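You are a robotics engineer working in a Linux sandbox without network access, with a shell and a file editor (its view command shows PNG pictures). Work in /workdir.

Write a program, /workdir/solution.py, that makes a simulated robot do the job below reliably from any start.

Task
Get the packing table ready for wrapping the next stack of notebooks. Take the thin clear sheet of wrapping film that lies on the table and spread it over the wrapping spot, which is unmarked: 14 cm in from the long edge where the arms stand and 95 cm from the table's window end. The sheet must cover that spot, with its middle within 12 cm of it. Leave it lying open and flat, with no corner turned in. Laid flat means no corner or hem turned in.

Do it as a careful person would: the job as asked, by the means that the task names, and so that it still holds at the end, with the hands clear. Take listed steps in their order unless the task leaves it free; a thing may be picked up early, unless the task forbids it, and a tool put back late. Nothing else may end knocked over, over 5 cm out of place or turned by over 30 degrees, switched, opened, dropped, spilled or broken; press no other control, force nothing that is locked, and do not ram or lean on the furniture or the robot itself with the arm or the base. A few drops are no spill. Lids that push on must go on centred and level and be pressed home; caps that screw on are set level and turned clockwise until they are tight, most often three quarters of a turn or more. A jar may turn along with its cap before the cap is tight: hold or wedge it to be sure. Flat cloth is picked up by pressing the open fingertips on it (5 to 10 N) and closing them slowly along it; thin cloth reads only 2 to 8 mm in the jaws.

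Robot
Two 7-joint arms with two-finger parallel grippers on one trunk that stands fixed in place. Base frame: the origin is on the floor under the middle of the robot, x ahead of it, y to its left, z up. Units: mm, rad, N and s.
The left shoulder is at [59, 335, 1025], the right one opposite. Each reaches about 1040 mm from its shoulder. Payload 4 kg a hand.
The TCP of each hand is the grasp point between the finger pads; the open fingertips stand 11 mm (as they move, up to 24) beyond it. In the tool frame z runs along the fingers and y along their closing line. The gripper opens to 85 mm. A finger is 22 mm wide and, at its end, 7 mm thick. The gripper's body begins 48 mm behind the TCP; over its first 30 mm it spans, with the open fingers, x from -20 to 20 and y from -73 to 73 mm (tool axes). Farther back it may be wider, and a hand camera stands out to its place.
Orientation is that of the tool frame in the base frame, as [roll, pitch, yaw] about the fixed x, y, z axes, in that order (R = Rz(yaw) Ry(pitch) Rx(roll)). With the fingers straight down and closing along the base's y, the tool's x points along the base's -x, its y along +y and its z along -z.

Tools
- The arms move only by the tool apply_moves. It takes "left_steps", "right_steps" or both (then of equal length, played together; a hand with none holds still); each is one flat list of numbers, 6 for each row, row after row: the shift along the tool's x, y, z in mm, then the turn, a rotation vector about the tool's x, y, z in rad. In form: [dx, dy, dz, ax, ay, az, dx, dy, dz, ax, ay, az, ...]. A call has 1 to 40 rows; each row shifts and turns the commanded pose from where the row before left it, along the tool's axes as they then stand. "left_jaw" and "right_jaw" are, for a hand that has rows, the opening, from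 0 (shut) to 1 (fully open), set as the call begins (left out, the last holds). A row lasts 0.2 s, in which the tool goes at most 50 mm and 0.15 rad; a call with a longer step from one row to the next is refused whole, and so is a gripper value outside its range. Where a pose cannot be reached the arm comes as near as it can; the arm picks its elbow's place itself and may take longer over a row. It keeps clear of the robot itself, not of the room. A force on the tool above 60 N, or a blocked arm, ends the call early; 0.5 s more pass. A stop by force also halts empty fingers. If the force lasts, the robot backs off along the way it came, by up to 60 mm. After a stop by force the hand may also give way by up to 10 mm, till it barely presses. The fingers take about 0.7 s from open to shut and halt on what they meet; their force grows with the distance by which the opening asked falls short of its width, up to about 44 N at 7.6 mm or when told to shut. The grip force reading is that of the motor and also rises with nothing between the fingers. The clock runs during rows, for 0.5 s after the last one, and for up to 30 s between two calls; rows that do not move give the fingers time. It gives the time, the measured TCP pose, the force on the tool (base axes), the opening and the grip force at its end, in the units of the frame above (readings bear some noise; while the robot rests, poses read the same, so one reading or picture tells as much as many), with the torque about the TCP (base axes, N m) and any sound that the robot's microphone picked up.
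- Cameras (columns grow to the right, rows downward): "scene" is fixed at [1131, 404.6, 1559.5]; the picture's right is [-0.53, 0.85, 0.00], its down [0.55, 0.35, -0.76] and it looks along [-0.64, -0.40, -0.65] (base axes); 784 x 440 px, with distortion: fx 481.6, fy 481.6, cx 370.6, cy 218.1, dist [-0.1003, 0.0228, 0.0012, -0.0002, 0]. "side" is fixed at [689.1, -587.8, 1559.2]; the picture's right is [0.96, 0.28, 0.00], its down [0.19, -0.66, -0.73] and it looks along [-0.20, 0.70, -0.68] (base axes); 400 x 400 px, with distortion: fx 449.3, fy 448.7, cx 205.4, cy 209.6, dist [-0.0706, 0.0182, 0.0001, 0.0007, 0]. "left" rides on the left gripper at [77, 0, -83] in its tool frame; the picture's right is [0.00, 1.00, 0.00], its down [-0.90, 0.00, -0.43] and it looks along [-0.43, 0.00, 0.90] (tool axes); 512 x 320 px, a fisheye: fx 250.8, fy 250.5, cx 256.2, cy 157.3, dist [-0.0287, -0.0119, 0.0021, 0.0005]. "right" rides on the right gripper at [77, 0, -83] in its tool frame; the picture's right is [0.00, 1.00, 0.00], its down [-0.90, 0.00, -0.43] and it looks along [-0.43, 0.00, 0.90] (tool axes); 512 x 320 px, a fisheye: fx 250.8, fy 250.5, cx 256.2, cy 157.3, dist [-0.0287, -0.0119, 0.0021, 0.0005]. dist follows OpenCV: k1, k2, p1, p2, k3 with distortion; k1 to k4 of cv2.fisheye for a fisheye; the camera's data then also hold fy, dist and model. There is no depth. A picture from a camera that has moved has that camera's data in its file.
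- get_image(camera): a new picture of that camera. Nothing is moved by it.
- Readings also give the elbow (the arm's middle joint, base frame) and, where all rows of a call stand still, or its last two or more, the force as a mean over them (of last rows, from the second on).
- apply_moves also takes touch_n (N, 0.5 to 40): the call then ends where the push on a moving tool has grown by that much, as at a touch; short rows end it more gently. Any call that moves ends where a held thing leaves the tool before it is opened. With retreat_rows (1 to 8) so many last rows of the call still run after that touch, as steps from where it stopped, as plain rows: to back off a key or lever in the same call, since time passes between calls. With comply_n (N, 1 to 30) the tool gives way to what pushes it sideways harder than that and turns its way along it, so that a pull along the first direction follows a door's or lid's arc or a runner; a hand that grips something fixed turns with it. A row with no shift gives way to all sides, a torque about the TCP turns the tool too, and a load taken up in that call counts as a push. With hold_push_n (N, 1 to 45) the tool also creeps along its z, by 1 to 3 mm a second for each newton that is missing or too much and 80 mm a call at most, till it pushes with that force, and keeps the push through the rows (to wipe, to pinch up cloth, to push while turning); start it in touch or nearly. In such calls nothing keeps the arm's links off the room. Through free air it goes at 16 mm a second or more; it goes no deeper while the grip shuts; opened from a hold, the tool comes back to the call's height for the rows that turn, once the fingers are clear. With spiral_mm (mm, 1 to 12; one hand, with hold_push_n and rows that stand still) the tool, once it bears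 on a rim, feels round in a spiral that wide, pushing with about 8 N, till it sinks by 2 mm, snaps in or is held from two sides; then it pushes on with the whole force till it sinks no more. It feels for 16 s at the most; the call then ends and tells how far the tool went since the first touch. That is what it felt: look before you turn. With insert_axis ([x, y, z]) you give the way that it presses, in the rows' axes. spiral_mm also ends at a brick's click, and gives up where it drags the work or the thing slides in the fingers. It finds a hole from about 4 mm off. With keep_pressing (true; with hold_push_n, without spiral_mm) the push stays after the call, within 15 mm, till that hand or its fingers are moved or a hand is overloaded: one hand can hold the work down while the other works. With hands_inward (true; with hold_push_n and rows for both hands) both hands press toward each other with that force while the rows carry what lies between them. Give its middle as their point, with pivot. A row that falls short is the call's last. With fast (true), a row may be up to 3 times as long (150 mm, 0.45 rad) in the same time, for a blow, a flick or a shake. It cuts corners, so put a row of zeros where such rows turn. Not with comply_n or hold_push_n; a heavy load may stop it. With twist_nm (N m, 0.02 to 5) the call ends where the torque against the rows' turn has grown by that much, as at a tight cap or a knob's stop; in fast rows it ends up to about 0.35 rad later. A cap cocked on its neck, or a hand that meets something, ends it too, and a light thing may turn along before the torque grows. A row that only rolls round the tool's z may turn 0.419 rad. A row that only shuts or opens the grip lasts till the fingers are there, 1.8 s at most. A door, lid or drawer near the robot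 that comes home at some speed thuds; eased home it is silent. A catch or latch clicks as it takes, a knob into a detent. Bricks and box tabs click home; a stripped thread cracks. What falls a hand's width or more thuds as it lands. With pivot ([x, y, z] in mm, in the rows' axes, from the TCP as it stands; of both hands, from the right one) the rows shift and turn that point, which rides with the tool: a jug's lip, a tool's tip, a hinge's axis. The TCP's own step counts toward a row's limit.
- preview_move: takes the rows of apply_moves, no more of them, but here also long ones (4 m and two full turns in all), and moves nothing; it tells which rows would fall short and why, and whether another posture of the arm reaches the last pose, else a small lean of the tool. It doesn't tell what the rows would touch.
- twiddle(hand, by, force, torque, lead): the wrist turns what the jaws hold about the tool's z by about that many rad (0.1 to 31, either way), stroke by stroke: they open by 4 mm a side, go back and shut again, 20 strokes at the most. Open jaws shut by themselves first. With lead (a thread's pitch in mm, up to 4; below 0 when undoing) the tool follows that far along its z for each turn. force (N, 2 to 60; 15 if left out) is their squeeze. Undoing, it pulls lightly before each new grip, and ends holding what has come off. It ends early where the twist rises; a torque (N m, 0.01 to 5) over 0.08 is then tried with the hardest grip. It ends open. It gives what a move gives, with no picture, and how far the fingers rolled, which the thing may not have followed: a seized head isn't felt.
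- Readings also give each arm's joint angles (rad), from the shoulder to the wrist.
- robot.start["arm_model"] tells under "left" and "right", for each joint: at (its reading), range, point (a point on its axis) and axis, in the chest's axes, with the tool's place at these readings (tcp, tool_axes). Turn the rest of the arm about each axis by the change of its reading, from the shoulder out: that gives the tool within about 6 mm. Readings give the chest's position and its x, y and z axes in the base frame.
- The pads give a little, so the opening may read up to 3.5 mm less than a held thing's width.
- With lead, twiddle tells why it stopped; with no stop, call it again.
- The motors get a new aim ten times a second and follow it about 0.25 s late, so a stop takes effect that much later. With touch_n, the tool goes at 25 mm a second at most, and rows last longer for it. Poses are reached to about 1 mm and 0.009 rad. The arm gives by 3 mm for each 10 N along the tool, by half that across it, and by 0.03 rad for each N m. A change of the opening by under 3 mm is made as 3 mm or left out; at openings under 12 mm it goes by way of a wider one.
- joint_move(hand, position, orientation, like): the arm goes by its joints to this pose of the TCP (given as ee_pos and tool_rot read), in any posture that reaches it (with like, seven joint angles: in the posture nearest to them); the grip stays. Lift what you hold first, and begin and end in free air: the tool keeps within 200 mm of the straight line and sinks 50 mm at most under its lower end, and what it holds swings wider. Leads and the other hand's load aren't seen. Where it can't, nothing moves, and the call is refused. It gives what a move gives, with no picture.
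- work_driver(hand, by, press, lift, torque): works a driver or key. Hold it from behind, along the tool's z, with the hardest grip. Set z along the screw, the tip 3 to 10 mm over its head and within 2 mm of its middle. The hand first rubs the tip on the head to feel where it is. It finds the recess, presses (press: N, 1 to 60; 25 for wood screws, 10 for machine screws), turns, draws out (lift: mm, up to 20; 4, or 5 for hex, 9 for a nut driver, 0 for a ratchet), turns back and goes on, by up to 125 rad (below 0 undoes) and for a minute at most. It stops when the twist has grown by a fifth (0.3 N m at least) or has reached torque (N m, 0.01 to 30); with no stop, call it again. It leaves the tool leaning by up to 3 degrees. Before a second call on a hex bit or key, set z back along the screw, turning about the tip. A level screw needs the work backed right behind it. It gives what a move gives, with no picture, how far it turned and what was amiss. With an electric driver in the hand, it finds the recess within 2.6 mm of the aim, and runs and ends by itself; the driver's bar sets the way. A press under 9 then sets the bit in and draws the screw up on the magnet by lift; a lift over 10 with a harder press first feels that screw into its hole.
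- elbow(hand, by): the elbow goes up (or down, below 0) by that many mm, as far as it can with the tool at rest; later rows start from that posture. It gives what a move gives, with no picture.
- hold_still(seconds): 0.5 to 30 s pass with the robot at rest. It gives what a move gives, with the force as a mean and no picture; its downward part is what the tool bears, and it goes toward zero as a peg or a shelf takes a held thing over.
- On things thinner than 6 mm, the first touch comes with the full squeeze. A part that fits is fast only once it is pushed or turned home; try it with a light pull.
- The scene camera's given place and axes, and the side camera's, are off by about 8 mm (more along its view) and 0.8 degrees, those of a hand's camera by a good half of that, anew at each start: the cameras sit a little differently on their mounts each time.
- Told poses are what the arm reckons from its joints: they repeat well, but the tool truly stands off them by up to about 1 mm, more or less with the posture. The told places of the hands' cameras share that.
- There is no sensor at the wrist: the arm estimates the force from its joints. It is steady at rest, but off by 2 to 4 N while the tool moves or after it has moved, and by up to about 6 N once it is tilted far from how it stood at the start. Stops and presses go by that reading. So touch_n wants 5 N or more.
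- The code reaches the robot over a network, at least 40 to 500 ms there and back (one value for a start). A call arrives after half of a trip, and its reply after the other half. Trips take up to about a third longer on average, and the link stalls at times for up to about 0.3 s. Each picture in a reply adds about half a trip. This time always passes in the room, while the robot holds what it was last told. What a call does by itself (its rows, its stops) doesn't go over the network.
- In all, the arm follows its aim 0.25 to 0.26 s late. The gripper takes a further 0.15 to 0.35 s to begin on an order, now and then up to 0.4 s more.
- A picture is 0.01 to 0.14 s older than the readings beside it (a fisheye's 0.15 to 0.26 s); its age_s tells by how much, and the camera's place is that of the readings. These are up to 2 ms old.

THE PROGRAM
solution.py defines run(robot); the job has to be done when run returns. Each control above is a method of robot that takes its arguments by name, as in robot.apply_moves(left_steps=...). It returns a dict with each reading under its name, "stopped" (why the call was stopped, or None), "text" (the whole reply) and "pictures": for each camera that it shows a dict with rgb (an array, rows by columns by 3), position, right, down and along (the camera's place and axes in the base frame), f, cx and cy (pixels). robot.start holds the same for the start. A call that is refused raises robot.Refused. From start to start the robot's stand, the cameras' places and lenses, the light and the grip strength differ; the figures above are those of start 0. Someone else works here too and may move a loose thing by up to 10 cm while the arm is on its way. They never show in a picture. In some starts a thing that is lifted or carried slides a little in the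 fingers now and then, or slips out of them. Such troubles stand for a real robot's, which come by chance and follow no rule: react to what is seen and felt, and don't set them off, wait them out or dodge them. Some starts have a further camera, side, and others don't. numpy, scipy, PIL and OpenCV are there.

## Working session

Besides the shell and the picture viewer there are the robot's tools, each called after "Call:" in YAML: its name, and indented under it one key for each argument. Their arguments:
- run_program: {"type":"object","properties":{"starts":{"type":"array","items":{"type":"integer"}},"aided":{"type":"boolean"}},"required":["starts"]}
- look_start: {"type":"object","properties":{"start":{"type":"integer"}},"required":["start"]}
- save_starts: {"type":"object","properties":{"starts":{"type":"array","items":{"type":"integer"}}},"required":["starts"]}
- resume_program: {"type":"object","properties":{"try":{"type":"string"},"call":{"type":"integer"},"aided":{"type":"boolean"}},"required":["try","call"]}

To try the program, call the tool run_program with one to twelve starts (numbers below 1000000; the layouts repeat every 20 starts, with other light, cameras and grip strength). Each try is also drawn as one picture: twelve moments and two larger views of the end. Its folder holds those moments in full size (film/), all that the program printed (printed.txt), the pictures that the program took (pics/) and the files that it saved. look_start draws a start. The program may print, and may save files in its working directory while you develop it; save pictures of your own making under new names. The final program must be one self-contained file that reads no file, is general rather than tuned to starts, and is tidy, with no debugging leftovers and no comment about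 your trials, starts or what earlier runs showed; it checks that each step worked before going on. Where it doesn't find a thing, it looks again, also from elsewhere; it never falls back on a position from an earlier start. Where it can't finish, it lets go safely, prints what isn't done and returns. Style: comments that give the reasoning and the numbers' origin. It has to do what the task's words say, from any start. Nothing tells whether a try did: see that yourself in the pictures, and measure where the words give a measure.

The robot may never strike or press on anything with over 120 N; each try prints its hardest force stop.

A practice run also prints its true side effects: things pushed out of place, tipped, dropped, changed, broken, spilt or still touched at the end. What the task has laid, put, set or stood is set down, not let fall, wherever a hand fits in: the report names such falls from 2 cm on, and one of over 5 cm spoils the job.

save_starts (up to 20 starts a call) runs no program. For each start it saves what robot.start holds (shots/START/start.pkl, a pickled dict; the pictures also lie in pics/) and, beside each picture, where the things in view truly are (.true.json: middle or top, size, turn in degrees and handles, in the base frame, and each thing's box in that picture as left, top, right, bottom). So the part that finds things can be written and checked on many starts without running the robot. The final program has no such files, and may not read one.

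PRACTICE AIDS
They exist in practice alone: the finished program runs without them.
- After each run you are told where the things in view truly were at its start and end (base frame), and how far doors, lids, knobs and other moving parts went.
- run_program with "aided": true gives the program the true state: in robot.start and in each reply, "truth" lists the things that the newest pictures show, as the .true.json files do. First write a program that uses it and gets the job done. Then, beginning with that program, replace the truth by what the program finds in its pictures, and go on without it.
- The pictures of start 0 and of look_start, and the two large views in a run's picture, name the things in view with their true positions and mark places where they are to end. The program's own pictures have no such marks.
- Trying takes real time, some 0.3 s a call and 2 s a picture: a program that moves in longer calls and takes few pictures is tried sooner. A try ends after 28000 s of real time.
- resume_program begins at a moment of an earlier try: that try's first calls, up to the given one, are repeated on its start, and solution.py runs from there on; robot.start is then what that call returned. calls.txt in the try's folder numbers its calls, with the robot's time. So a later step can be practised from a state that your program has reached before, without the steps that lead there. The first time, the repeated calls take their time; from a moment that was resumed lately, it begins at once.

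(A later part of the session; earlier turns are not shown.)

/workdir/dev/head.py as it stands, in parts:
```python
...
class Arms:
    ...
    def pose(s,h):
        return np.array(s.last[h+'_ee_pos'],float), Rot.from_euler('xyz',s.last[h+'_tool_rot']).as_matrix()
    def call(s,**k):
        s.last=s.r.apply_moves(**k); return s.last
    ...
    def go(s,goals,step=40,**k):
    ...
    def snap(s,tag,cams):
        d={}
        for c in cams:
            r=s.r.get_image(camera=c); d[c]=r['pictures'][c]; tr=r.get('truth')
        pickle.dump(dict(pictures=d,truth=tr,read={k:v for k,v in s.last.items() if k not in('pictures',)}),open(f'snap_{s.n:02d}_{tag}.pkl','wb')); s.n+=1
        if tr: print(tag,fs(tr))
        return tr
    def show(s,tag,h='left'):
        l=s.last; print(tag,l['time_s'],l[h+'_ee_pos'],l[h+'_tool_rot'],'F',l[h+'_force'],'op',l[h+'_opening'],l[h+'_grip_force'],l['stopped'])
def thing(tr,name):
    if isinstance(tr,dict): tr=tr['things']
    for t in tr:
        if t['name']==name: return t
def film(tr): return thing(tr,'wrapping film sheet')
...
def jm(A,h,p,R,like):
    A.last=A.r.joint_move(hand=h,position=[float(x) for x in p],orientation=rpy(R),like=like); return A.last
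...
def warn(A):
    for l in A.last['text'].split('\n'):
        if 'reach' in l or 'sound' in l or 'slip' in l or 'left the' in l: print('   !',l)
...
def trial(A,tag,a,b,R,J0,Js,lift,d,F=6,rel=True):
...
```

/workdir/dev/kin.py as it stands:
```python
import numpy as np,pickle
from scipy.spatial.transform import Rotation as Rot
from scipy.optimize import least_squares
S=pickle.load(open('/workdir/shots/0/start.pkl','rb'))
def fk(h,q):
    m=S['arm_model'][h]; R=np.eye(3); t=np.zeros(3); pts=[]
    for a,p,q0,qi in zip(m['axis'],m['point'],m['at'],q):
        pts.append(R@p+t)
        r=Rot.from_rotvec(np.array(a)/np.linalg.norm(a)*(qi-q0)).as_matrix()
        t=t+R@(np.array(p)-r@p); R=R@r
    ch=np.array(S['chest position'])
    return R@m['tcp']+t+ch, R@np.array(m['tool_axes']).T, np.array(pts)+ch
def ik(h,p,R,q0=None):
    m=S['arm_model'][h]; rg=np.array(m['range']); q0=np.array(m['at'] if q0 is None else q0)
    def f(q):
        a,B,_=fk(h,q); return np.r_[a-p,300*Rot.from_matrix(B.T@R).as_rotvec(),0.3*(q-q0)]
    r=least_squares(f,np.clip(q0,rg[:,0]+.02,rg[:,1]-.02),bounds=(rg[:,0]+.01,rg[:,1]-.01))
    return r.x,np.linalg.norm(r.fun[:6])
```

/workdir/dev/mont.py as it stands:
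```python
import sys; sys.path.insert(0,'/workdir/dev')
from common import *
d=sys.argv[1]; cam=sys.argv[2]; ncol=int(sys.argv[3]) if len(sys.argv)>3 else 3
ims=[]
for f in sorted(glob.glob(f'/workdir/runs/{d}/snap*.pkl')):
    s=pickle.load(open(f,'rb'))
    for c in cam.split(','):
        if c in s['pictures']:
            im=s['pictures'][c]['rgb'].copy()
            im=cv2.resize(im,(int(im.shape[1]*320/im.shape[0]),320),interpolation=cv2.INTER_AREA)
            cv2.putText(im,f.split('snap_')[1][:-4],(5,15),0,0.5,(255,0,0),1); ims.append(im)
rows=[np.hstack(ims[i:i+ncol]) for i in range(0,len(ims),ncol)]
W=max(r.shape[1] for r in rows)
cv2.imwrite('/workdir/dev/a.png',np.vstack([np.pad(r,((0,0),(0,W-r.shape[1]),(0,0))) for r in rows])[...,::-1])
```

View /workdir/dev/a.png

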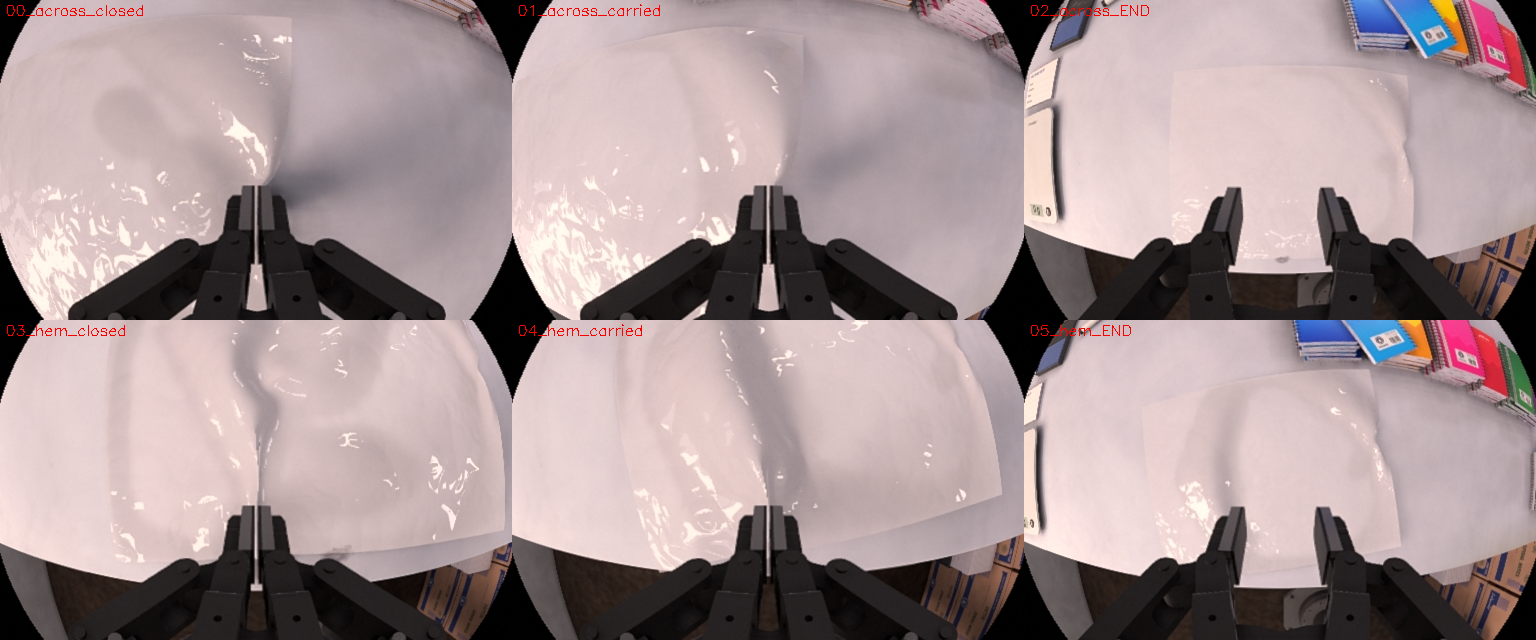

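```bash
cd /workdir; cat >> dev/head.py <<'EOF'
def level(phi,tau):
    z=np.array([np.cos(phi)*np.cos(tau),np.sin(phi)*np.cos(tau),-np.sin(tau)]); x=np.array([-np.sin(phi),np.cos(phi),0])
    return np.c_[x,np.cross(z,x),z]
EOF
python3 - <<'EOF'
import sys; sys.path.insert(0,'dev')
from kin import *
from head import level
np.set_printoptions(precision=2,suppress=True,linewidth=150)
for phi,tau in [(0.35,0.15),(0.6,0.15),(0.6,0.0)]:
    print(phi,tau)
    for q0 in ([1.0,1.0,0,1.5,0,-0.8,1.5],):
        q=q0
        for p in [(420,400,900),(480,470,900),(480,350,900),(480,200,900),(480,50,900),(480,-100,900),(480,-200,900),(400,-200,900),(550,470,900),(550,-200,900)]:
            q,e=ik('right',np.array(p),level(phi,tau),q); print(p,q,round(e,1),fk('right',q)[2][[3,5]].round().tolist())
EOF
```

```text
0.35 0.15
(420, 400, 900) [ 1.3   1.28 -0.36  1.06 -1.1  -1.32  2.45] 0.0 [[173.0, 57.0, 1147.0], [133.0, 295.0, 946.0]]
(480, 470, 900) [ 1.3   1.49 -0.38  0.5  -1.15 -1.12  2.79] 0.0 [[176.0, 73.0, 1061.0], [193.0, 365.0, 946.0]]
(480, 350, 900) [ 1.16  1.22 -0.36  1.26 -0.99 -1.29  2.33] 0.0 [[221.0, 29.0, 1173.0], [193.0, 245.0, 946.0]]
(480, 200, 900) [ 1.03  1.06 -0.35  1.84 -0.87 -1.47  1.98] 0.0 [[253.0, -19.0, 1233.0], [193.0, 95.0, 946.0]]
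(480, 50, 900) [ 0.88  1.03 -0.31  2.29 -0.72 -1.71  1.67] 0.0 [[292.0, -56.0, 1245.0], [193.0, -55.0, 946.0]]
(480, -100, 900) [ 0.64  1.18 -0.25  2.52 -0.53 -2.03  1.52] 41.0 [[374.0, -101.0, 1186.0], [208.0, -162.0, 927.0]]
(480, -200, 900) [ 1.03  1.93  0.88  2.52 -0.76 -2.03  0.06] 84.1 [[268.0, 2.0, 871.0], [240.0, -310.0, 847.0]]
(400, -200, 900) [ 1.28  2.01  0.25  2.52 -1.38 -2.03  0.13] 112.0 [[175.0, 33.0, 845.0], [124.0, -273.0, 791.0]]
(550, 470, 900) [ 1.28  1.56 -0.02  0.28 -1.54 -0.92  2.92] 0.0 [[184.0, 72.0, 1029.0], [263.0, 365.0, 946.0]]
(550, -200, 900) [-0.71  1.73 -1.15  2.52  0.31 -1.49  3.04] 18.9 [[369.0, -608.0, 962.0], [280.0, -308.0, 935.0]]
0.6 0.15
(420, 400, 900) [ 1.32  1.15 -0.11  1.37 -0.92 -1.07  2.13] 0.0 [[161.0, 40.0, 1199.0], [167.0, 227.0, 946.0]]
(480, 470, 900) [ 1.26  1.29 -0.11  0.96 -1.   -0.87  2.37] 0.0 [[187.0, 54.0, 1141.0], [227.0, 297.0, 946.0]]
(480, 350, 900) [ 1.17  1.1  -0.13  1.51 -0.75 -1.08  2.02] 0.0 [[210.0, 14.0, 1215.0], [227.0, 177.0, 946.0]]
(480, 200, 900) [ 1.04  0.99 -0.12  2.01 -0.53 -1.35  1.73] 0.0 [[243.0, -29.0, 1255.0], [228.0, 27.0, 946.0]]
(480, 50, 900) [ 0.85  1.02 -0.04  2.42 -0.28 -1.71  1.53] 0.0 [[299.0, -64.0, 1247.0], [228.0, -123.0, 946.0]]
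(480, -100, 900) [-0.56  1.78 -1.07  2.52  0.44 -1.39  3.04] 41.3 [[405.0, -557.0, 944.0], [266.0, -276.0, 916.0]]
(480, -200, 900) [-1.13  1.73 -1.08  2.52  0.48 -0.78  3.04] 37.6 [[228.0, -711.0, 963.0], [264.0, -401.0, 924.0]]
(400, -200, 900) [-1.48  1.92 -0.91  2.52  0.79 -0.43  3.04] 81.8 [[87.0, -727.0, 887.0], [211.0, -438.0, 873.0]]
(550, 470, 900) [ 0.89  1.67 -1.45  0.8  -0.1  -1.07  3.04] 0.0 [[334.0, -12.0, 988.0], [297.0, 297.0, 946.0]]
(550, -200, 900) [-0.98  1.66 -1.18  2.47  0.31 -0.93  3.04] 0.0 [[286.0, -684.0, 992.0], [297.0, -373.0, 946.0]]
0.6 0.0
(420, 400, 900) [ 1.33  1.24 -0.1   1.34 -0.82 -1.23  2.04] 0.0 [[160.0, 54.0, 1164.0], [165.0, 225.0, 900.0]]
(480, 470, 900) [ 1.28  1.37 -0.09  0.93 -0.86 -1.01  2.23] 0.0 [[185.0, 63.0, 1108.0], [225.0, 295.0, 900.0]]
(480, 350, 900) [ 1.21  1.19 -0.08  1.49 -0.67 -1.25  1.91] 0.0 [[205.0, 33.0, 1180.0], [225.0, 175.0, 900.0]]
(480, 200, 900) [ 1.1   1.11 -0.05  1.99 -0.52 -1.55  1.63] 0.0 [[237.0, 2.0, 1213.0], [225.0, 25.0, 900.0]]
(480, 50, 900) [ 0.93  1.17  0.04  2.38 -0.33 -1.95  1.4 ] 0.0 [[297.0, -23.0, 1189.0], [225.0, -125.0, 900.0]]
(480, -100, 900) [ 1.22  1.92  0.98  2.52 -0.73 -2.03 -0.  ] 33.0 [[202.0, 38.0, 877.0], [248.0, -273.0, 863.0]]
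(480, -200, 900) [ 1.05  2.19  1.11  2.52 -0.95 -2.03 -0.35] 49.4 [[238.0, -40.0, 776.0], [248.0, -345.0, 854.0]]
(400, -200, 900) [ 1.29  2.19  0.55  2.52 -1.37 -2.03 -0.18] 88.0 [[160.0, -4.0, 778.0], [165.0, -318.0, 797.0]]
(550, 470, 900) [ 1.41  1.47  0.62  0.81 -1.28 -0.61  2.03] 0.0 [[132.0, 83.0, 1065.0], [295.0, 295.0, 900.0]]
(550, -200, 900) [ 0.9   2.19  1.46  2.47 -0.72 -2.03 -0.47] 11.7 [[280.0, -72.0, 776.0], [295.0, -362.0, 895.0]]
```

```bash
cd /workdir; python3 - <<'EOF'
import sys; sys.path.insert(0,'dev')
from kin import *
from head import level
np.set_printoptions(precision=2,suppress=True,linewidth=150)
for phi,tau in [(0.0,0.2),(0.0,0.4),(0.3,0.4),(0.3,0.55)]:
    print(phi,tau)
    q=[1.0,1.0,0,1.5,0,-0.8,1.5]
    for p in [(420,490,900),(480,490,900),(540,490,900),(480,200,900),(500,0,920),(490,-110,920),(440,-110,940)]:
        q,e=ik('right',np.array(p),level(phi,tau),q); print(p,q,round(e,1),fk('right',q)[2][[3,5]].round().tolist())
EOF
cat dev/head.py > solution.py; cat >> solution.py <<'EOF'
def run(robot):
    A=Arms(robot)
    p,R=A.pose('left')
    tr=robot.get_image(camera='scene')['truth']; f=film(tr); sp=thing(tr,'wrapping spot'); s=np.array(sp['top']); ty=np.radians(sp['yaw']+90)
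    n=np.array([np.cos(ty),np.sin(ty),0]); u=np.array([-n[1],n[0],0]); oc=np.array(f['own_corners'])
    gap=((oc[0]+oc[1])/2-s)@n+140; print('gap',gap)
    trial(A,'slide',167,100,R,60,[],0,-n*(gap+42),F=5)
    A.go({'left':((600,560,1130),R)})
    f=film(robot.get_image(camera='scene')['truth']); oc=np.array(f['own_corners']); c=np.array(f['centre']); print(oc)
    hem=(oc[0]+oc[1])/2
    G=level(ty+0.3,0.15); g=hem+n*2
    jm(A,'right',g-G[:,2]*90+[0,0,60],G,[1.2,1.1,-0.3,1.4,-1.0,-1.2,2.2]); A.show('jm','right'); print(A.last['right_joint angles'])
    A.go({'right':(g-G[:,2]*60,G)},step=15,right_jaw=0.5); A.show('pre','right'); A.snap('pre',['right','scene','side'])
    A.go({'right':(g,G)},step=6); A.show('in','right'); A.snap('in',['right','scene','side'])
    A.call(right_steps=[0]*30,right_jaw=0); A.show('shut','right'); A.snap('shut',['right','scene','side'])
    G2=level(ty+0.3,0.4)
    A.go({'right':(g+[0,0,40],G2)},step=5); A.show('lift','right'); A.snap('lift',['right','scene','side'])
    d=s-c
    A.go({'right':(g+d+[0,0,40],G2)},step=10); A.show('carry','right'); warn(A); A.snap('carried',['right','scene','side'])
    A.go({'right':(g+d+[0,0,22],G2)},step=4); A.show('down','right'); warn(A); A.snap('down',['right','scene','side'])
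    A.call(right_steps=[0]*30,right_jaw=0.12); A.show('open','right')
    A.go({'right':(g+d+[0,0,22]-n*60,G2)},step=5); A.show('out','right'); warn(A); A.snap('out',['right','scene','side'])
EOF
```

```text
0.0 0.2
(420, 490, 900) [ 1.49  1.63 -0.1   0.04 -1.65 -1.33  3.04] 62.7 [[99.0, 88.0, 999.0], [117.0, 400.0, 966.0]]
(480, 490, 900) [ 1.41  1.65 -0.67  0.04 -1.07 -1.26  3.04] 67.8 [[135.0, 83.0, 996.0], [173.0, 394.0, 964.0]]
(540, 490, 900) [ 1.33  1.64 -0.43  0.06 -1.3  -1.16  3.04] 76.2 [[166.0, 76.0, 998.0], [228.0, 383.0, 963.0]]
(480, 200, 900) [ 1.14  1.12 -0.38  1.48 -1.28 -1.54  2.21] 0.0 [[224.0, 11.0, 1209.0], [177.0, 200.0, 961.0]]
(500, 0, 920) [ 0.91  0.93 -0.36  2.15 -1.14 -1.59  1.78] 0.0 [[269.0, -68.0, 1280.0], [197.0, -0.0, 981.0]]
(490, -110, 920) [ 0.8   0.94 -0.32  2.48 -1.03 -1.72  1.49] 0.0 [[299.0, -90.0, 1274.0], [187.0, -110.0, 981.0]]
(440, -110, 940) [ 0.71  1.03 -0.74  2.52 -1.25 -2.03  1.55] 4.9 [[336.0, -101.0, 1246.0], [138.0, -103.0, 1001.0]]
0.0 0.4
(420, 490, 900) [ 1.45  1.54 -0.43  0.15 -1.5  -1.33  3.04] 64.0 [[117.0, 87.0, 1041.0], [131.0, 399.0, 1012.0]]
(480, 490, 900) [ 1.37  1.53 -0.4   0.17 -1.52 -1.24  3.04] 70.7 [[149.0, 81.0, 1043.0], [186.0, 391.0, 1008.0]]
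(540, 490, 900) [ 1.29  1.53 -0.37  0.19 -1.53 -1.15  3.04] 80.6 [[180.0, 73.0, 1044.0], [239.0, 379.0, 1004.0]]
(480, 200, 900) [ 1.14  1.   -0.32  1.48 -1.48 -1.31  2.33] 0.0 [[213.0, -11.0, 1253.0], [195.0, 200.0, 1020.0]]
(500, 0, 920) [ 0.9   0.75 -0.32  2.13 -1.23 -1.26  1.93] 0.0 [[241.0, -110.0, 1334.0], [215.0, -0.0, 1040.0]]
(490, -110, 920) [ 0.76  0.7  -0.3   2.46 -1.03 -1.33  1.68] 0.0 [[259.0, -148.0, 1348.0], [205.0, -110.0, 1040.0]]
(440, -110, 940) [ 0.75  0.68 -0.56  2.52 -1.23 -1.48  1.71] 0.0 [[255.0, -156.0, 1355.0], [155.0, -110.0, 1060.0]]
0.3 0.4
(420, 490, 900) [ 1.4   1.44 -0.34  0.37 -1.55 -1.14  3.04] 14.4 [[138.0, 80.0, 1081.0], [147.0, 387.0, 1015.0]]
(480, 490, 900) [ 1.32  1.44 -0.3   0.38 -1.56 -1.04  3.04] 22.9 [[170.0, 72.0, 1082.0], [205.0, 377.0, 1010.0]]
(540, 490, 900) [ 1.24  1.45 -0.27  0.38 -1.56 -0.94  3.04] 34.5 [[200.0, 63.0, 1078.0], [262.0, 363.0, 1004.0]]
(480, 200, 900) [ 1.03  0.9  -0.33  1.77 -1.13 -1.14  2.17] 0.0 [[233.0, -50.0, 1287.0], [208.0, 116.0, 1020.0]]
(500, 0, 920) [ 0.72  0.71 -0.34  2.35 -0.76 -1.23  1.82] 0.0 [[270.0, -154.0, 1344.0], [228.0, -84.0, 1040.0]]
(490, -110, 920) [-0.07  1.41 -1.51  2.52 -0.63 -2.03  2.71] 25.0 [[473.0, -369.0, 1096.0], [234.0, -170.0, 1052.0]]
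(440, -110, 940) [ 0.13  1.17 -1.5   2.52 -1.01 -2.03  2.41] 47.3 [[443.0, -293.0, 1195.0], [189.0, -140.0, 1089.0]]
0.3 0.55
(420, 490, 900) [ 1.33  1.36 -0.46  0.5  -1.56 -1.13  3.04] 31.0 [[163.0, 68.0, 1116.0], [162.0, 374.0, 1045.0]]
(480, 490, 900) [ 1.26  1.36 -0.42  0.51 -1.56 -1.03  3.04] 41.3 [[192.0, 59.0, 1115.0], [218.0, 363.0, 1038.0]]
(540, 490, 900) [ 1.19  1.37 -0.38  0.5  -1.56 -0.92  3.04] 54.2 [[219.0, 50.0, 1110.0], [272.0, 349.0, 1029.0]]
(480, 200, 900) [ 0.96  0.85 -0.4   1.72 -1.28 -1.01  2.37] 0.0 [[245.0, -76.0, 1305.0], [228.0, 122.0, 1062.0]]
(500, 0, 920) [ 0.59  0.61 -0.45  2.28 -0.88 -0.98  2.03] 0.0 [[262.0, -201.0, 1371.0], [248.0, -78.0, 1082.0]]
(490, -110, 920) [-0.16  1.2  -1.49  2.52 -0.84 -1.74  2.61] 2.9 [[442.0, -404.0, 1185.0], [240.0, -186.0, 1084.0]]
(440, -110, 940) [-0.05  0.96 -1.5   2.52 -1.11 -1.65  2.44] 23.8 [[399.0, -358.0, 1273.0], [203.0, -165.0, 1120.0]]
```

Call:
resume_program:
  try: "runs/005_start3"
  call: 2
  aided: true

```text
start 3: the program crashed; ended at 28 s after 13 calls; force stops 0; side effects: none; picture: runs/009_start3/film.png
truly, at the start (base frame, mm): wrapping film sheet middle [679.0, 448.0, 900.0], its own corners [[540.0, 605.0, 900.0], [563.0, 272.0, 900.0], [819.0, 291.0, 900.0], [795.0, 624.0, 900.0]], 100% lying open; wrapping spot top [698.0, 53.0, 900.0], turned -84.0 degrees
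truly, at the end (base frame, mm): wrapping film sheet middle [605.0, 441.0, 898.0], its own corners [[470.0, 598.0, 880.0], [502.0, 266.0, 868.0], [744.0, 284.0, 900.0], [719.0, 617.0, 900.0]], 98% lying open; wrapping spot top [698.0, 53.0, 900.0], turned -84.0 degrees; bench scale tare button middle [537.0, 814.0, 919.0], slid to -0.0 (shut 0.0, open 2.0); bench scale middle [612.0, 883.0, 909.0], turned -80.0 degrees; spiral notebook middle [730.0, -277.0, 991.0], turned -174.0 degrees; notebook cover middle [732.0, -277.0, 995.0], turned to -0.0 degrees (shut 0.0, open 185.0); notebook cover middle [732.0, -276.0, 979.0], turned to -0.0 degrees (shut 0.0, open 185.0); spiral notebook middle [730.0, -276.0, 975.0], turned -174.0 degrees; notebook cover middle [739.0, -277.0, 987.0], turned to -0.0 degrees (shut 0.0, open 185.0); notebook cover middle [734.0, -276.0, 971.0], turned to -0.0 degrees (shut 0.0, open 185.0); spiral notebook middle [741.0, -276.0, 983.0], turned -174.0 degrees; notebook cover middle [731.0, -275.0, 963.0], turned to -0.0 degrees (shut 0.0, open 185.0); spiral notebook middle [730.0, -275.0, 959.0], turned -175.0 degrees; spiral notebook middle [736.0, -275.0, 967.0], turned -175.0 degrees; notebook cover middle [735.0, -275.0, 955.0], turned to -0.0 degrees (shut 0.0, open 185.0); spiral notebook middle [737.0, -275.0, 951.0], turned -174.0 degrees
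truly, parts that move: notebook cover turns from 0 (shut) to 185 (open) degrees: -0 at the start, -0 to -0 on the way, -0 at the end; notebook cover turns from 0 (shut) to 185 (open) degrees: -0 at the start, -0 to -0 on the way, -0 at the end; notebook cover turns from 0 (shut) to 185 (open) degrees: -0 at the start, -0 to -0 on the way, -0 at the end; notebook cover turns from 0 (shut) to 185 (open) degrees: -0 at the start, -0 to -0 on the way, -0 at the end; notebook cover turns from 0 (shut) to 185 (open) degrees: -0 at the start, -0 to -0 on the way, -0 at the end; notebook cover turns from 0 (shut) to 185 (open) degrees: -0 at the start, -0 to -0 on the way, -0 at the end; notebook cover turns from 0 (shut) to 185 (open) degrees: -0 at the start, -0 to -0 on the way, -0 at the end; notebook cover turns from 0 (shut) to 185 (open) degrees: -0 at the start, -0 to -0 on the way, -0 at the end
gap 34.59826491822837
slide_slid t 21.8 op 60.4 0.3 Fz 4.1 z 922.4 | ([605.0, 441.0, 898.0], 'top', 902.0, 'cz', [882.0, 869.0, 900.0, 900.0], 0.99)
slide_END t 25.8 op 60.4 0.1 Fz 0.0 z 1099.8 | ([605.0, 441.0, 898.0], 'top', 902.0, 'cz', [880.0, 868.0, 900.0, 900.0], 0.98)
[[470. 598. 880.]
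 [502. 266. 868.]
 [744. 284. 900.]
 [719. 617. 900.]]
Traceback (most recent call last):
  File "solution.py", line 105, in run
    jm(A,'right',g-G[:,2]*90+[0,0,60],G,[1.2,1.1,-0.3,1.4,-1.0,-1.2,2.2]); A.show('jm','right'); print(A.last['right_joint angles'])
    ~~^^^^^^^^^^^^^^^^^^^^^^^^^^^^^^^^^^^^^^^^^^^^^^^^^^^^^^^^^^^^^^^^^^^
  File "solution.py", line 55, in jm
    A.last=A.r.joint_move(hand=h,position=[float(x) for x in p],orientation=rpy(R),like=like); return A.last
           ~~~~~~~~~~~~~~^^^^^^^^^^^^^^^^^^^^^^^^^^^^^^^^^^^^^^^^^^^^^^^^^^^^^^^^^^^^^^^^^^^^
Refused: it found no way there; nothing moved
```

```bash
cd /workdir; cat runs/009_start3/calls.txt | tr '\n' ';'; cat dev/head.py > solution.py; cat >> solution.py <<'EOF'
def run(robot):
    A=Arms(robot)
    tr=robot.get_image(camera='scene')['truth']; f=film(tr); sp=thing(tr,'wrapping spot'); s=np.array(sp['top']); ty=np.radians(sp['yaw']+90)
    n=np.array([np.cos(ty),np.sin(ty),0]); u=np.array([-n[1],n[0],0]); oc=np.array(f['own_corners']); c=np.array(f['centre']); c[2]=900
    hem=s-140*n+u*((c-s)@u-70)
    G=level(0.2,0.3); g=hem-G[:,2]*32; print(g)
    try:
        jm(A,'right',(430,100,1080),level(0.2,0.8),[1.0,0.7,-0.3,1.8,-1.0,-1.0,2.2]); A.show('jm','right'); print(A.last['right_joint angles'])
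    except robot.Refused as e: print(e); return
    A.go({'right':(g-G[:,2]*70+[0,0,60],G)},right_jaw=0.7); A.show('pre','right'); warn(A);print(A.last['right_joint angles'])
    A.go({'right':(g-G[:,2]*60,G)},step=15); A.show('pre','right'); A.snap('pre',['right','scene','side'])
    A.go({'right':(g,G)},step=6); A.show('in','right'); A.snap('in',['right','scene','side'])
    A.call(right_steps=[0]*30,right_jaw=0); A.show('shut','right'); A.snap('shut',['right','scene','side'])
    G2=G
    A.go({'right':(g+[0,0,30],G2)},step=5); A.show('lift','right'); A.snap('lift',['right','scene','side'])
    d=s-c
    A.go({'right':(g+d+[0,0,30],G2)},step=10); A.show('carry','right'); warn(A); A.snap('carried',['right','scene','side'])
    A.go({'right':(g+d+[0,0,12],G2)},step=4); A.show('down','right'); warn(A); A.snap('down',['right','scene','side'])
    A.call(right_steps=[0]*30,right_jaw=0.12); A.show('open','right')
    A.go({'right':(g+d+[0,0,12]-n*60,G2)},step=5); A.show('out','right'); warn(A); A.snap('out',['right','scene','side'])
EOF
```

```text
1 3.6 s joint_move;2 12.4 s joint_move;3 12.6 s get_image;4 12.9 s get_image;5 14.5 s apply_moves;6 17.3 s apply_moves;7 18.6 s apply_moves;8 21.8 s apply_moves;9 21.9 s get_image;10 23.7 s apply_moves;11 25.8 s apply_moves;12 26.0 s get_image;13 27.6 s apply_moves;14 27.8 s get_image;
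```

Call:
resume_program:
  try: "runs/009_start3"
  call: 13
  aided: true

```text
start 3: the program ran to its end; ended at 73 s after 32 calls; force stops 0; side effects: none; picture: runs/010_start3/film.png
truly, at the start (base frame, mm): wrapping film sheet middle [679.0, 448.0, 900.0], its own corners [[540.0, 605.0, 900.0], [563.0, 272.0, 900.0], [819.0, 291.0, 900.0], [795.0, 624.0, 900.0]], 100% lying open; wrapping spot top [698.0, 53.0, 900.0], turned -84.0 degrees
truly, at the end (base frame, mm): wrapping film sheet middle [605.0, 441.0, 898.0], its own corners [[470.0, 598.0, 880.0], [502.0, 266.0, 867.0], [744.0, 284.0, 900.0], [719.0, 617.0, 900.0]], 98% lying open; wrapping spot top [698.0, 53.0, 900.0], turned -84.0 degrees; notebook cover middle [734.0, -256.0, 915.0], turned to -0.0 degrees (shut 0.0, open 185.0); notebook cover middle [734.0, -256.0, 931.0], turned to -0.0 degrees (shut 0.0, open 185.0); spiral notebook middle [734.0, -256.0, 903.0], turned 92.0 degrees; spiral notebook middle [735.0, -257.0, 919.0], turned 91.0 degrees; notebook cover middle [734.0, -256.0, 947.0], turned to -0.0 degrees (shut 0.0, open 185.0); spiral notebook middle [734.0, -258.0, 927.0], turned 92.0 degrees; spiral notebook middle [734.0, -257.0, 935.0], turned 91.0 degrees; spiral notebook middle [734.0, -258.0, 911.0], turned 92.0 degrees; spiral notebook middle [734.0, -258.0, 943.0], turned 92.0 degrees; notebook cover middle [735.0, -259.0, 923.0], turned to -0.0 degrees (shut 0.0, open 185.0); spiral notebook middle [730.0, -275.0, 959.0], turned -175.0 degrees; notebook cover middle [731.0, -275.0, 963.0], turned to -0.0 degrees (shut 0.0, open 185.0); notebook cover middle [735.0, -275.0, 955.0], turned to -0.0 degrees (shut 0.0, open 185.0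); spiral notebook middle [737.0, -275.0, 951.0], turned -174.0 degrees
truly, parts that move: notebook cover turns from 0 (shut) to 185 (open) degrees: -0 at the start, -0 to -0 on the way, -0 at the end; notebook cover turns from 0 (shut) to 185 (open) degrees: -0 at the start, -0 to -0 on the way, -0 at the end; notebook cover turns from 0 (shut) to 185 (open) degrees: -0 at the start, -0 to -0 on the way, -0 at the end; notebook cover turns from 0 (shut) to 185 (open) degrees: -0 at the start, -0 to -0 on the way, -0 at the end; notebook cover turns from 0 (shut) to 185 (open) degrees: -0 at the start, -0 to -0 on the way, -0 at the end; notebook cover turns from 0 (shut) to 185 (open) degrees: -0 at the start, -0 to -0 on the way, -0 at the end; notebook cover turns from 0 (shut) to 185 (open) degrees: -0 at the start, -0 to -0 on the way, -0 at the end; notebook cover turns from 0 (shut) to 185 (open) degrees: -0 at the start, -0 to -0 on the way, -0 at the end
[494.77153486 356.10453668 909.45664661]
jm 36.8 [429.7, 100.4, 1079.5] [2.368, 0.002, 1.772] F [-0.1, -2.7, 0.7] op 85.2 0.0 None
[0.597, 0.438, -0.846, 1.642, -1.96, -1.148, 3.061]
pre 39.7 [430.6, 339.7, 991.8] [1.876, -0.005, 1.77] F [-0.8, -2.5, -1.0] op 59.2 0.1 None
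[1.218, 1.052, -0.49, 1.141, -1.332, -1.389, 2.651]
pre 41.9 [431.7, 341.9, 978.0] [1.876, 0.0, 1.77] F [-1.1, -2.2, 0.6] op 59.2 0.0 None
pre ([605.0, 441.0, 898.0], [[470.0, 598.0, 880.0], [502.0, 266.0, 868.0], [744.0, 284.0, 900.0], [719.0, 617.0, 900.0]], 902.0, 0.98)
in 47.4 [494.1, 356.2, 909.4] [1.868, 0.002, 1.768] F [-0.1, -1.5, 0.2] op 59.2 0.0 None
in ([605.0, 441.0, 897.0], [[472.0, 598.0, 877.0], [509.0, 267.0, 862.0], [744.0, 284.0, 900.0], [719.0, 617.0, 900.0]], 903.0, 0.97)
shut 51.0 [494.0, 356.2, 909.4] [1.868, 0.002, 1.768] F [-0.2, -1.2, 0.1] op 0.0 34.9 None
shut ([605.0, 441.0, 898.0], [[470.0, 598.0, 880.0], [502.0, 266.0, 867.0], [744.0, 284.0, 900.0], [719.0, 617.0, 900.0]], 902.0, 0.98)
lift 54.0 [493.8, 356.5, 939.6] [1.868, 0.002, 1.768] F [-1.0, -2.4, -1.1] op 0.0 35.3 None
lift ([605.0, 441.0, 898.0], [[470.0, 598.0, 880.0], [502.0, 266.0, 867.0], [744.0, 284.0, 900.0], [719.0, 617.0, 900.0]], 902.0, 0.98)
carry 63.7 [590.6, -32.3, 937.4] [1.873, -0.002, 1.772] F [1.0, -0.6, 0.2] op 0.0 35.5 None
carried ([605.0, 441.0, 898.0], [[470.0, 598.0, 880.0], [502.0, 266.0, 867.0], [744.0, 284.0, 900.0], [719.0, 617.0, 900.0]], 902.0, 0.98)
down 66.2 [587.3, -31.9, 920.9] [1.874, -0.001, 1.771] F [-1.3, -2.7, 0.3] op 0.0 34.7 None
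down ([605.0, 441.0, 898.0], [[470.0, 598.0, 880.0], [502.0, 266.0, 867.0], [744.0, 284.0, 900.0], [719.0, 617.0, 900.0]], 902.0, 0.98)
open 69.2 [587.5, -31.9, 921.5] [1.864, 0.0, 1.772] F [-2.9, -2.4, 0.5] op 10.0 0.1 None
out 72.3 [528.3, -37.6, 921.9] [1.873, -0.002, 1.771] F [-0.3, -1.6, 0.7] op 10.0 0.1 None
out ([605.0, 441.0, 898.0], [[470.0, 598.0, 880.0], [502.0, 266.0, 867.0], [744.0, 284.0, 900.0], [719.0, 617.0, 900.0]], 902.0, 0.98)
```

```bash
cd /workdir; rm runs/010_start3/snap_0[3-6]*; python3 dev/mont.py 010_start3 right,scene,side 3
```

```text
(no output)
```

View /workdir/dev/a.png

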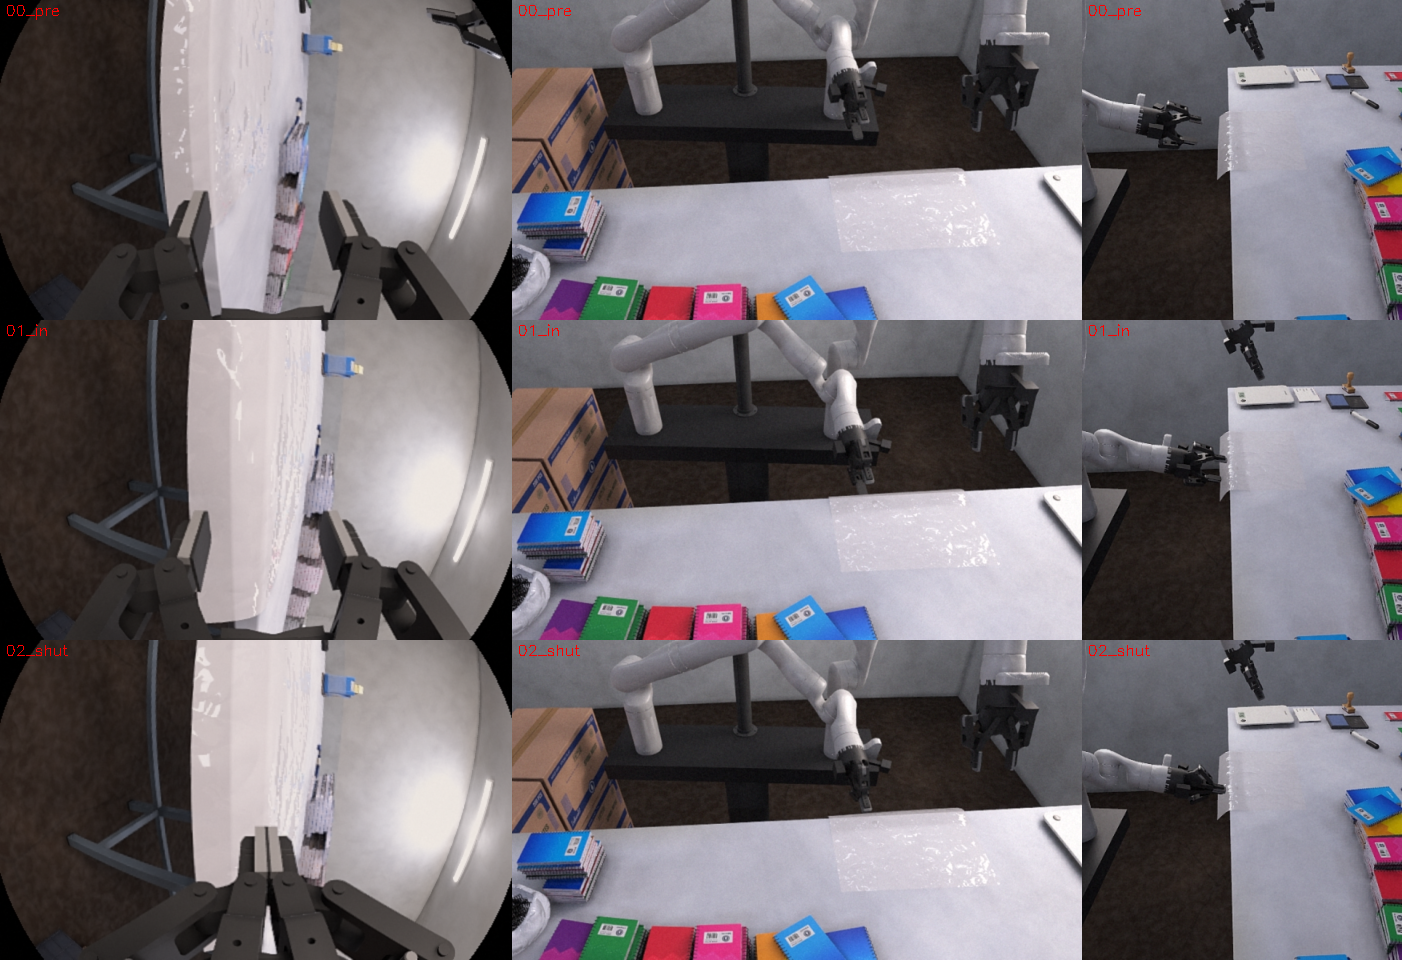

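```bash
cd /workdir; cat dev/head.py > solution.py; cat >> solution.py <<'EOF'
def run(robot):
    A=Arms(robot)
    p,R=A.pose('left')
    tr=robot.get_image(camera='scene')['truth']; f=film(tr); sp=thing(tr,'wrapping spot'); s=np.array(sp['top']); ty=np.radians(sp['yaw']+90)
    n=np.array([np.cos(ty),np.sin(ty),0]); u=np.array([-n[1],n[0],0]); oc=np.array(f['own_corners'])
    gap=((oc[0]+oc[1])/2-s)@n+140; print('gap',gap)
    trial(A,'slide',167,100,R,60,[],0,-n*(gap+29),F=5)
    A.go({'left':((600,560,1130),R)})
    f=film(robot.get_image(camera='scene')['truth']); oc=np.array(f['own_corners']); c=np.array(f['centre']); c[2]=900
    hem=s-140*n+u*((c-s)@u-70)
    G=level(0.2,0.25); g=hem-G[:,2]*31; print(g)
    jm(A,'right',(430,100,1080),level(0.2,0.8),[1.0,0.7,-0.3,1.8,-1.0,-1.0,2.2])
    A.go({'right':(g-n*70+[0,0,60],G)},right_jaw=1); warn(A)
    A.go({'right':(g-n*60+[0,0,-5],G)},step=15); A.show('pre','right'); warn(A)
    A.go({'right':(g+[0,0,-5],G)},step=8); A.show('in','right'); A.snap('in',['right','side'])
    A.go({'right':(g,G)},step=1,right_jaw=0); A.show('shut','right'); A.snap('shut',['right','side'])
    G2=G
    A.go({'right':(g+[0,0,30],G2)},step=5); A.show('lift','right'); A.snap('lift',['right','scene'])
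    d=s-c
    A.go({'right':(g+d+[0,0,30],G2)},step=10); A.show('carry','right'); warn(A); A.snap('carried',['right','scene'])
    A.go({'right':(g+d+[0,0,12],G2)},step=4); A.show('down','right'); warn(A); A.snap('down',['right','scene'])
    A.call(right_steps=[0]*30,right_jaw=0.12); A.show('open','right')
    A.go({'right':(g+d+[0,0,12]-n*60,G2)},step=5); A.show('out','right'); warn(A); A.snap('out',['right','scene'])
EOF
```

```text
(no output)
```

Call:
resume_program:
  try: "runs/005_start3"
  call: 2
  aided: true

```text
start 3: the program ran to its end; ended at 67 s after 34 calls; force stops 0; side effects: none; picture: runs/011_start3/film.png
truly, at the start (base frame, mm): wrapping film sheet middle [679.0, 448.0, 900.0], its own corners [[540.0, 605.0, 900.0], [563.0, 272.0, 900.0], [819.0, 291.0, 900.0], [795.0, 624.0, 900.0]], 100% lying open; wrapping spot top [698.0, 53.0, 900.0], turned -84.0 degrees
truly, at the end (base frame, mm): wrapping film sheet middle [690.0, 57.0, 900.0], its own corners [[541.0, 206.0, 900.0], [585.0, -125.0, 900.0], [839.0, -92.0, 900.0], [795.0, 239.0, 900.0]], 100% lying open; wrapping spot top [698.0, 53.0, 900.0], turned -84.0 degrees; notebook cover middle [734.0, -256.0, 915.0], turned to -0.0 degrees (shut 0.0, open 185.0); notebook cover middle [734.0, -256.0, 931.0], turned to -0.0 degrees (shut 0.0, open 185.0); spiral notebook middle [734.0, -256.0, 903.0], turned 92.0 degrees; spiral notebook middle [735.0, -257.0, 919.0], turned 91.0 degrees; spiral notebook middle [734.0, -258.0, 927.0], turned 92.0 degrees; spiral notebook middle [734.0, -258.0, 911.0], turned 92.0 degrees; notebook cover middle [734.0, -256.0, 947.0], turned to -0.0 degrees (shut 0.0, open 185.0); spiral notebook middle [734.0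, -257.0, 935.0], turned 91.0 degrees; notebook cover middle [735.0, -259.0, 923.0], turned to -0.0 degrees (shut 0.0, open 185.0); spiral notebook middle [734.0, -258.0, 943.0], turned 92.0 degrees; spiral notebook middle [730.0, -275.0, 959.0], turned -175.0 degrees; notebook cover middle [731.0, -275.0, 963.0], turned to -0.0 degrees (shut 0.0, open 185.0); notebook cover middle [735.0, -275.0, 955.0], turned to -0.0 degrees (shut 0.0, open 185.0); spiral notebook middle [737.0, -275.0, 951.0], turned -174.0 degrees
truly, parts that move: notebook cover turns from 0 (shut) to 185 (open) degrees: -0 at the start, -0 to -0 on the way, -0 at the end; notebook cover turns from 0 (shut) to 185 (open) degrees: -0 at the start, -0 to -0 on the way, -0 at the end; notebook cover turns from 0 (shut) to 185 (open) degrees: -0 at the start, -0 to -0 on the way, -0 at the end; notebook cover turns from 0 (shut) to 185 (open) degrees: -0 at the start, -0 to -0 on the way, -0 at the end; notebook cover turns from 0 (shut) to 185 (open) degrees: -0 at the start, -0 to -0 on the way, -0 at the end; notebook cover turns from 0 (shut) to 185 (open) degrees: -0 at the start, -0 to -0 on the way, -0 at the end; notebook cover turns from 0 (shut) to 185 (open) degrees: -0 at the start, -0 to -0 on the way, -0 at the end; notebook cover turns from 0 (shut) to 185 (open) degrees: -0 at the start, -0 to -0 on the way, -0 at the end
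gap 34.59826491822837
slide_slid t 21.5 op 60.4 0.4 Fz 3.7 z 922.4 | ([616.0, 442.0, 899.0], 'top', 901.0, 'cz', [896.0, 886.0, 900.0, 900.0], 1.0)
slide_END t 25.8 op 60.4 0.1 Fz 1.1 z 1099.9 | ([616.0, 442.0, 899.0], 'top', 901.0, 'cz', [895.0, 886.0, 900.0, 900.0], 1.0)
[495.31159572 356.05628148 907.66952274]
   ! right hand out of reach, approached as far as the arm can: row 7 (row 7: the arm would meet the other arm; short by 22.0 mm and 0.052 rad)
pre 40.1 [427.0, 328.6, 974.0] [1.862, 0.002, 1.77] F [-1.0, -2.6, 0.6] op 85.2 0.0 None
   ! right hand out of reach, approached as far as the arm can: row 1 (row 1: the arm would meet the other arm; short by 10.0 mm and 0.0 rad)
in 43.4 [494.9, 356.2, 902.7] [1.826, 0.0, 1.773] F [0.0, -0.2, 0.9] op 85.2 0.0 None
in ([616.0, 442.0, 899.0], [[476.0, 599.0, 895.0], [504.0, 266.0, 886.0], [756.0, 285.0, 900.0], [731.0, 618.0, 900.0]], 901.0, 1.0)
shut 46.3 [495.2, 356.0, 907.3] [1.82, 0.0, 1.773] F [-0.6, -0.9, -1.7] op 1.6 45.1 None
shut ([615.0, 442.0, 900.0], [[475.0, 598.0, 897.0], [500.0, 266.0, 900.0], [755.0, 285.0, 900.0], [730.0, 618.0, 900.0]], 907.0, 1.0)
lift 49.0 [494.8, 356.0, 938.0] [1.821, 0.0, 1.765] F [-0.2, -1.6, 0.7] op 1.6 44.8 None
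lift ([608.0, 439.0, 904.0], [[466.0, 594.0, 900.0], [495.0, 270.0, 911.0], [750.0, 283.0, 900.0], [721.0, 616.0, 900.0]], 938.0, 1.0)
carry 58.2 [577.0, -31.9, 936.3] [1.819, 0.0, 1.768] F [0.3, -1.6, 0.0] op 1.6 44.7 None
carried ([683.0, 56.0, 903.0], [[530.0, 200.0, 900.0], [582.0, -112.0, 900.0], [835.0, -90.0, 900.0], [783.0, 240.0, 900.0]], 938.0, 1.0)
down 60.5 [577.3, -32.2, 919.8] [1.819, 0.0, 1.777] F [-2.3, -2.9, -0.2] op 1.6 44.3 None
down ([690.0, 57.0, 901.0], [[541.0, 205.0, 900.0], [585.0, -120.0, 900.0], [839.0, -92.0, 900.0], [795.0, 239.0, 900.0]], 921.0, 1.0)
open 63.2 [577.4, -32.1, 921.2] [1.815, 0.0, 1.777] F [-0.4, -0.5, 0.9] op 10.0 0.1 None
out 66.5 [517.6, -39.3, 918.2] [1.829, -0.002, 1.77] F [-0.9, -2.0, -0.6] op 10.4 0.2 None
out ([690.0, 57.0, 900.0], [[541.0, 206.0, 900.0], [585.0, -125.0, 900.0], [839.0, -92.0, 900.0], [795.0, 239.0, 900.0]], 900.0, 1.0)
```

```bash
cd /workdir; python3 dev/mont.py 011_start3 right,scene,side 4
```

```text
(no output)
```

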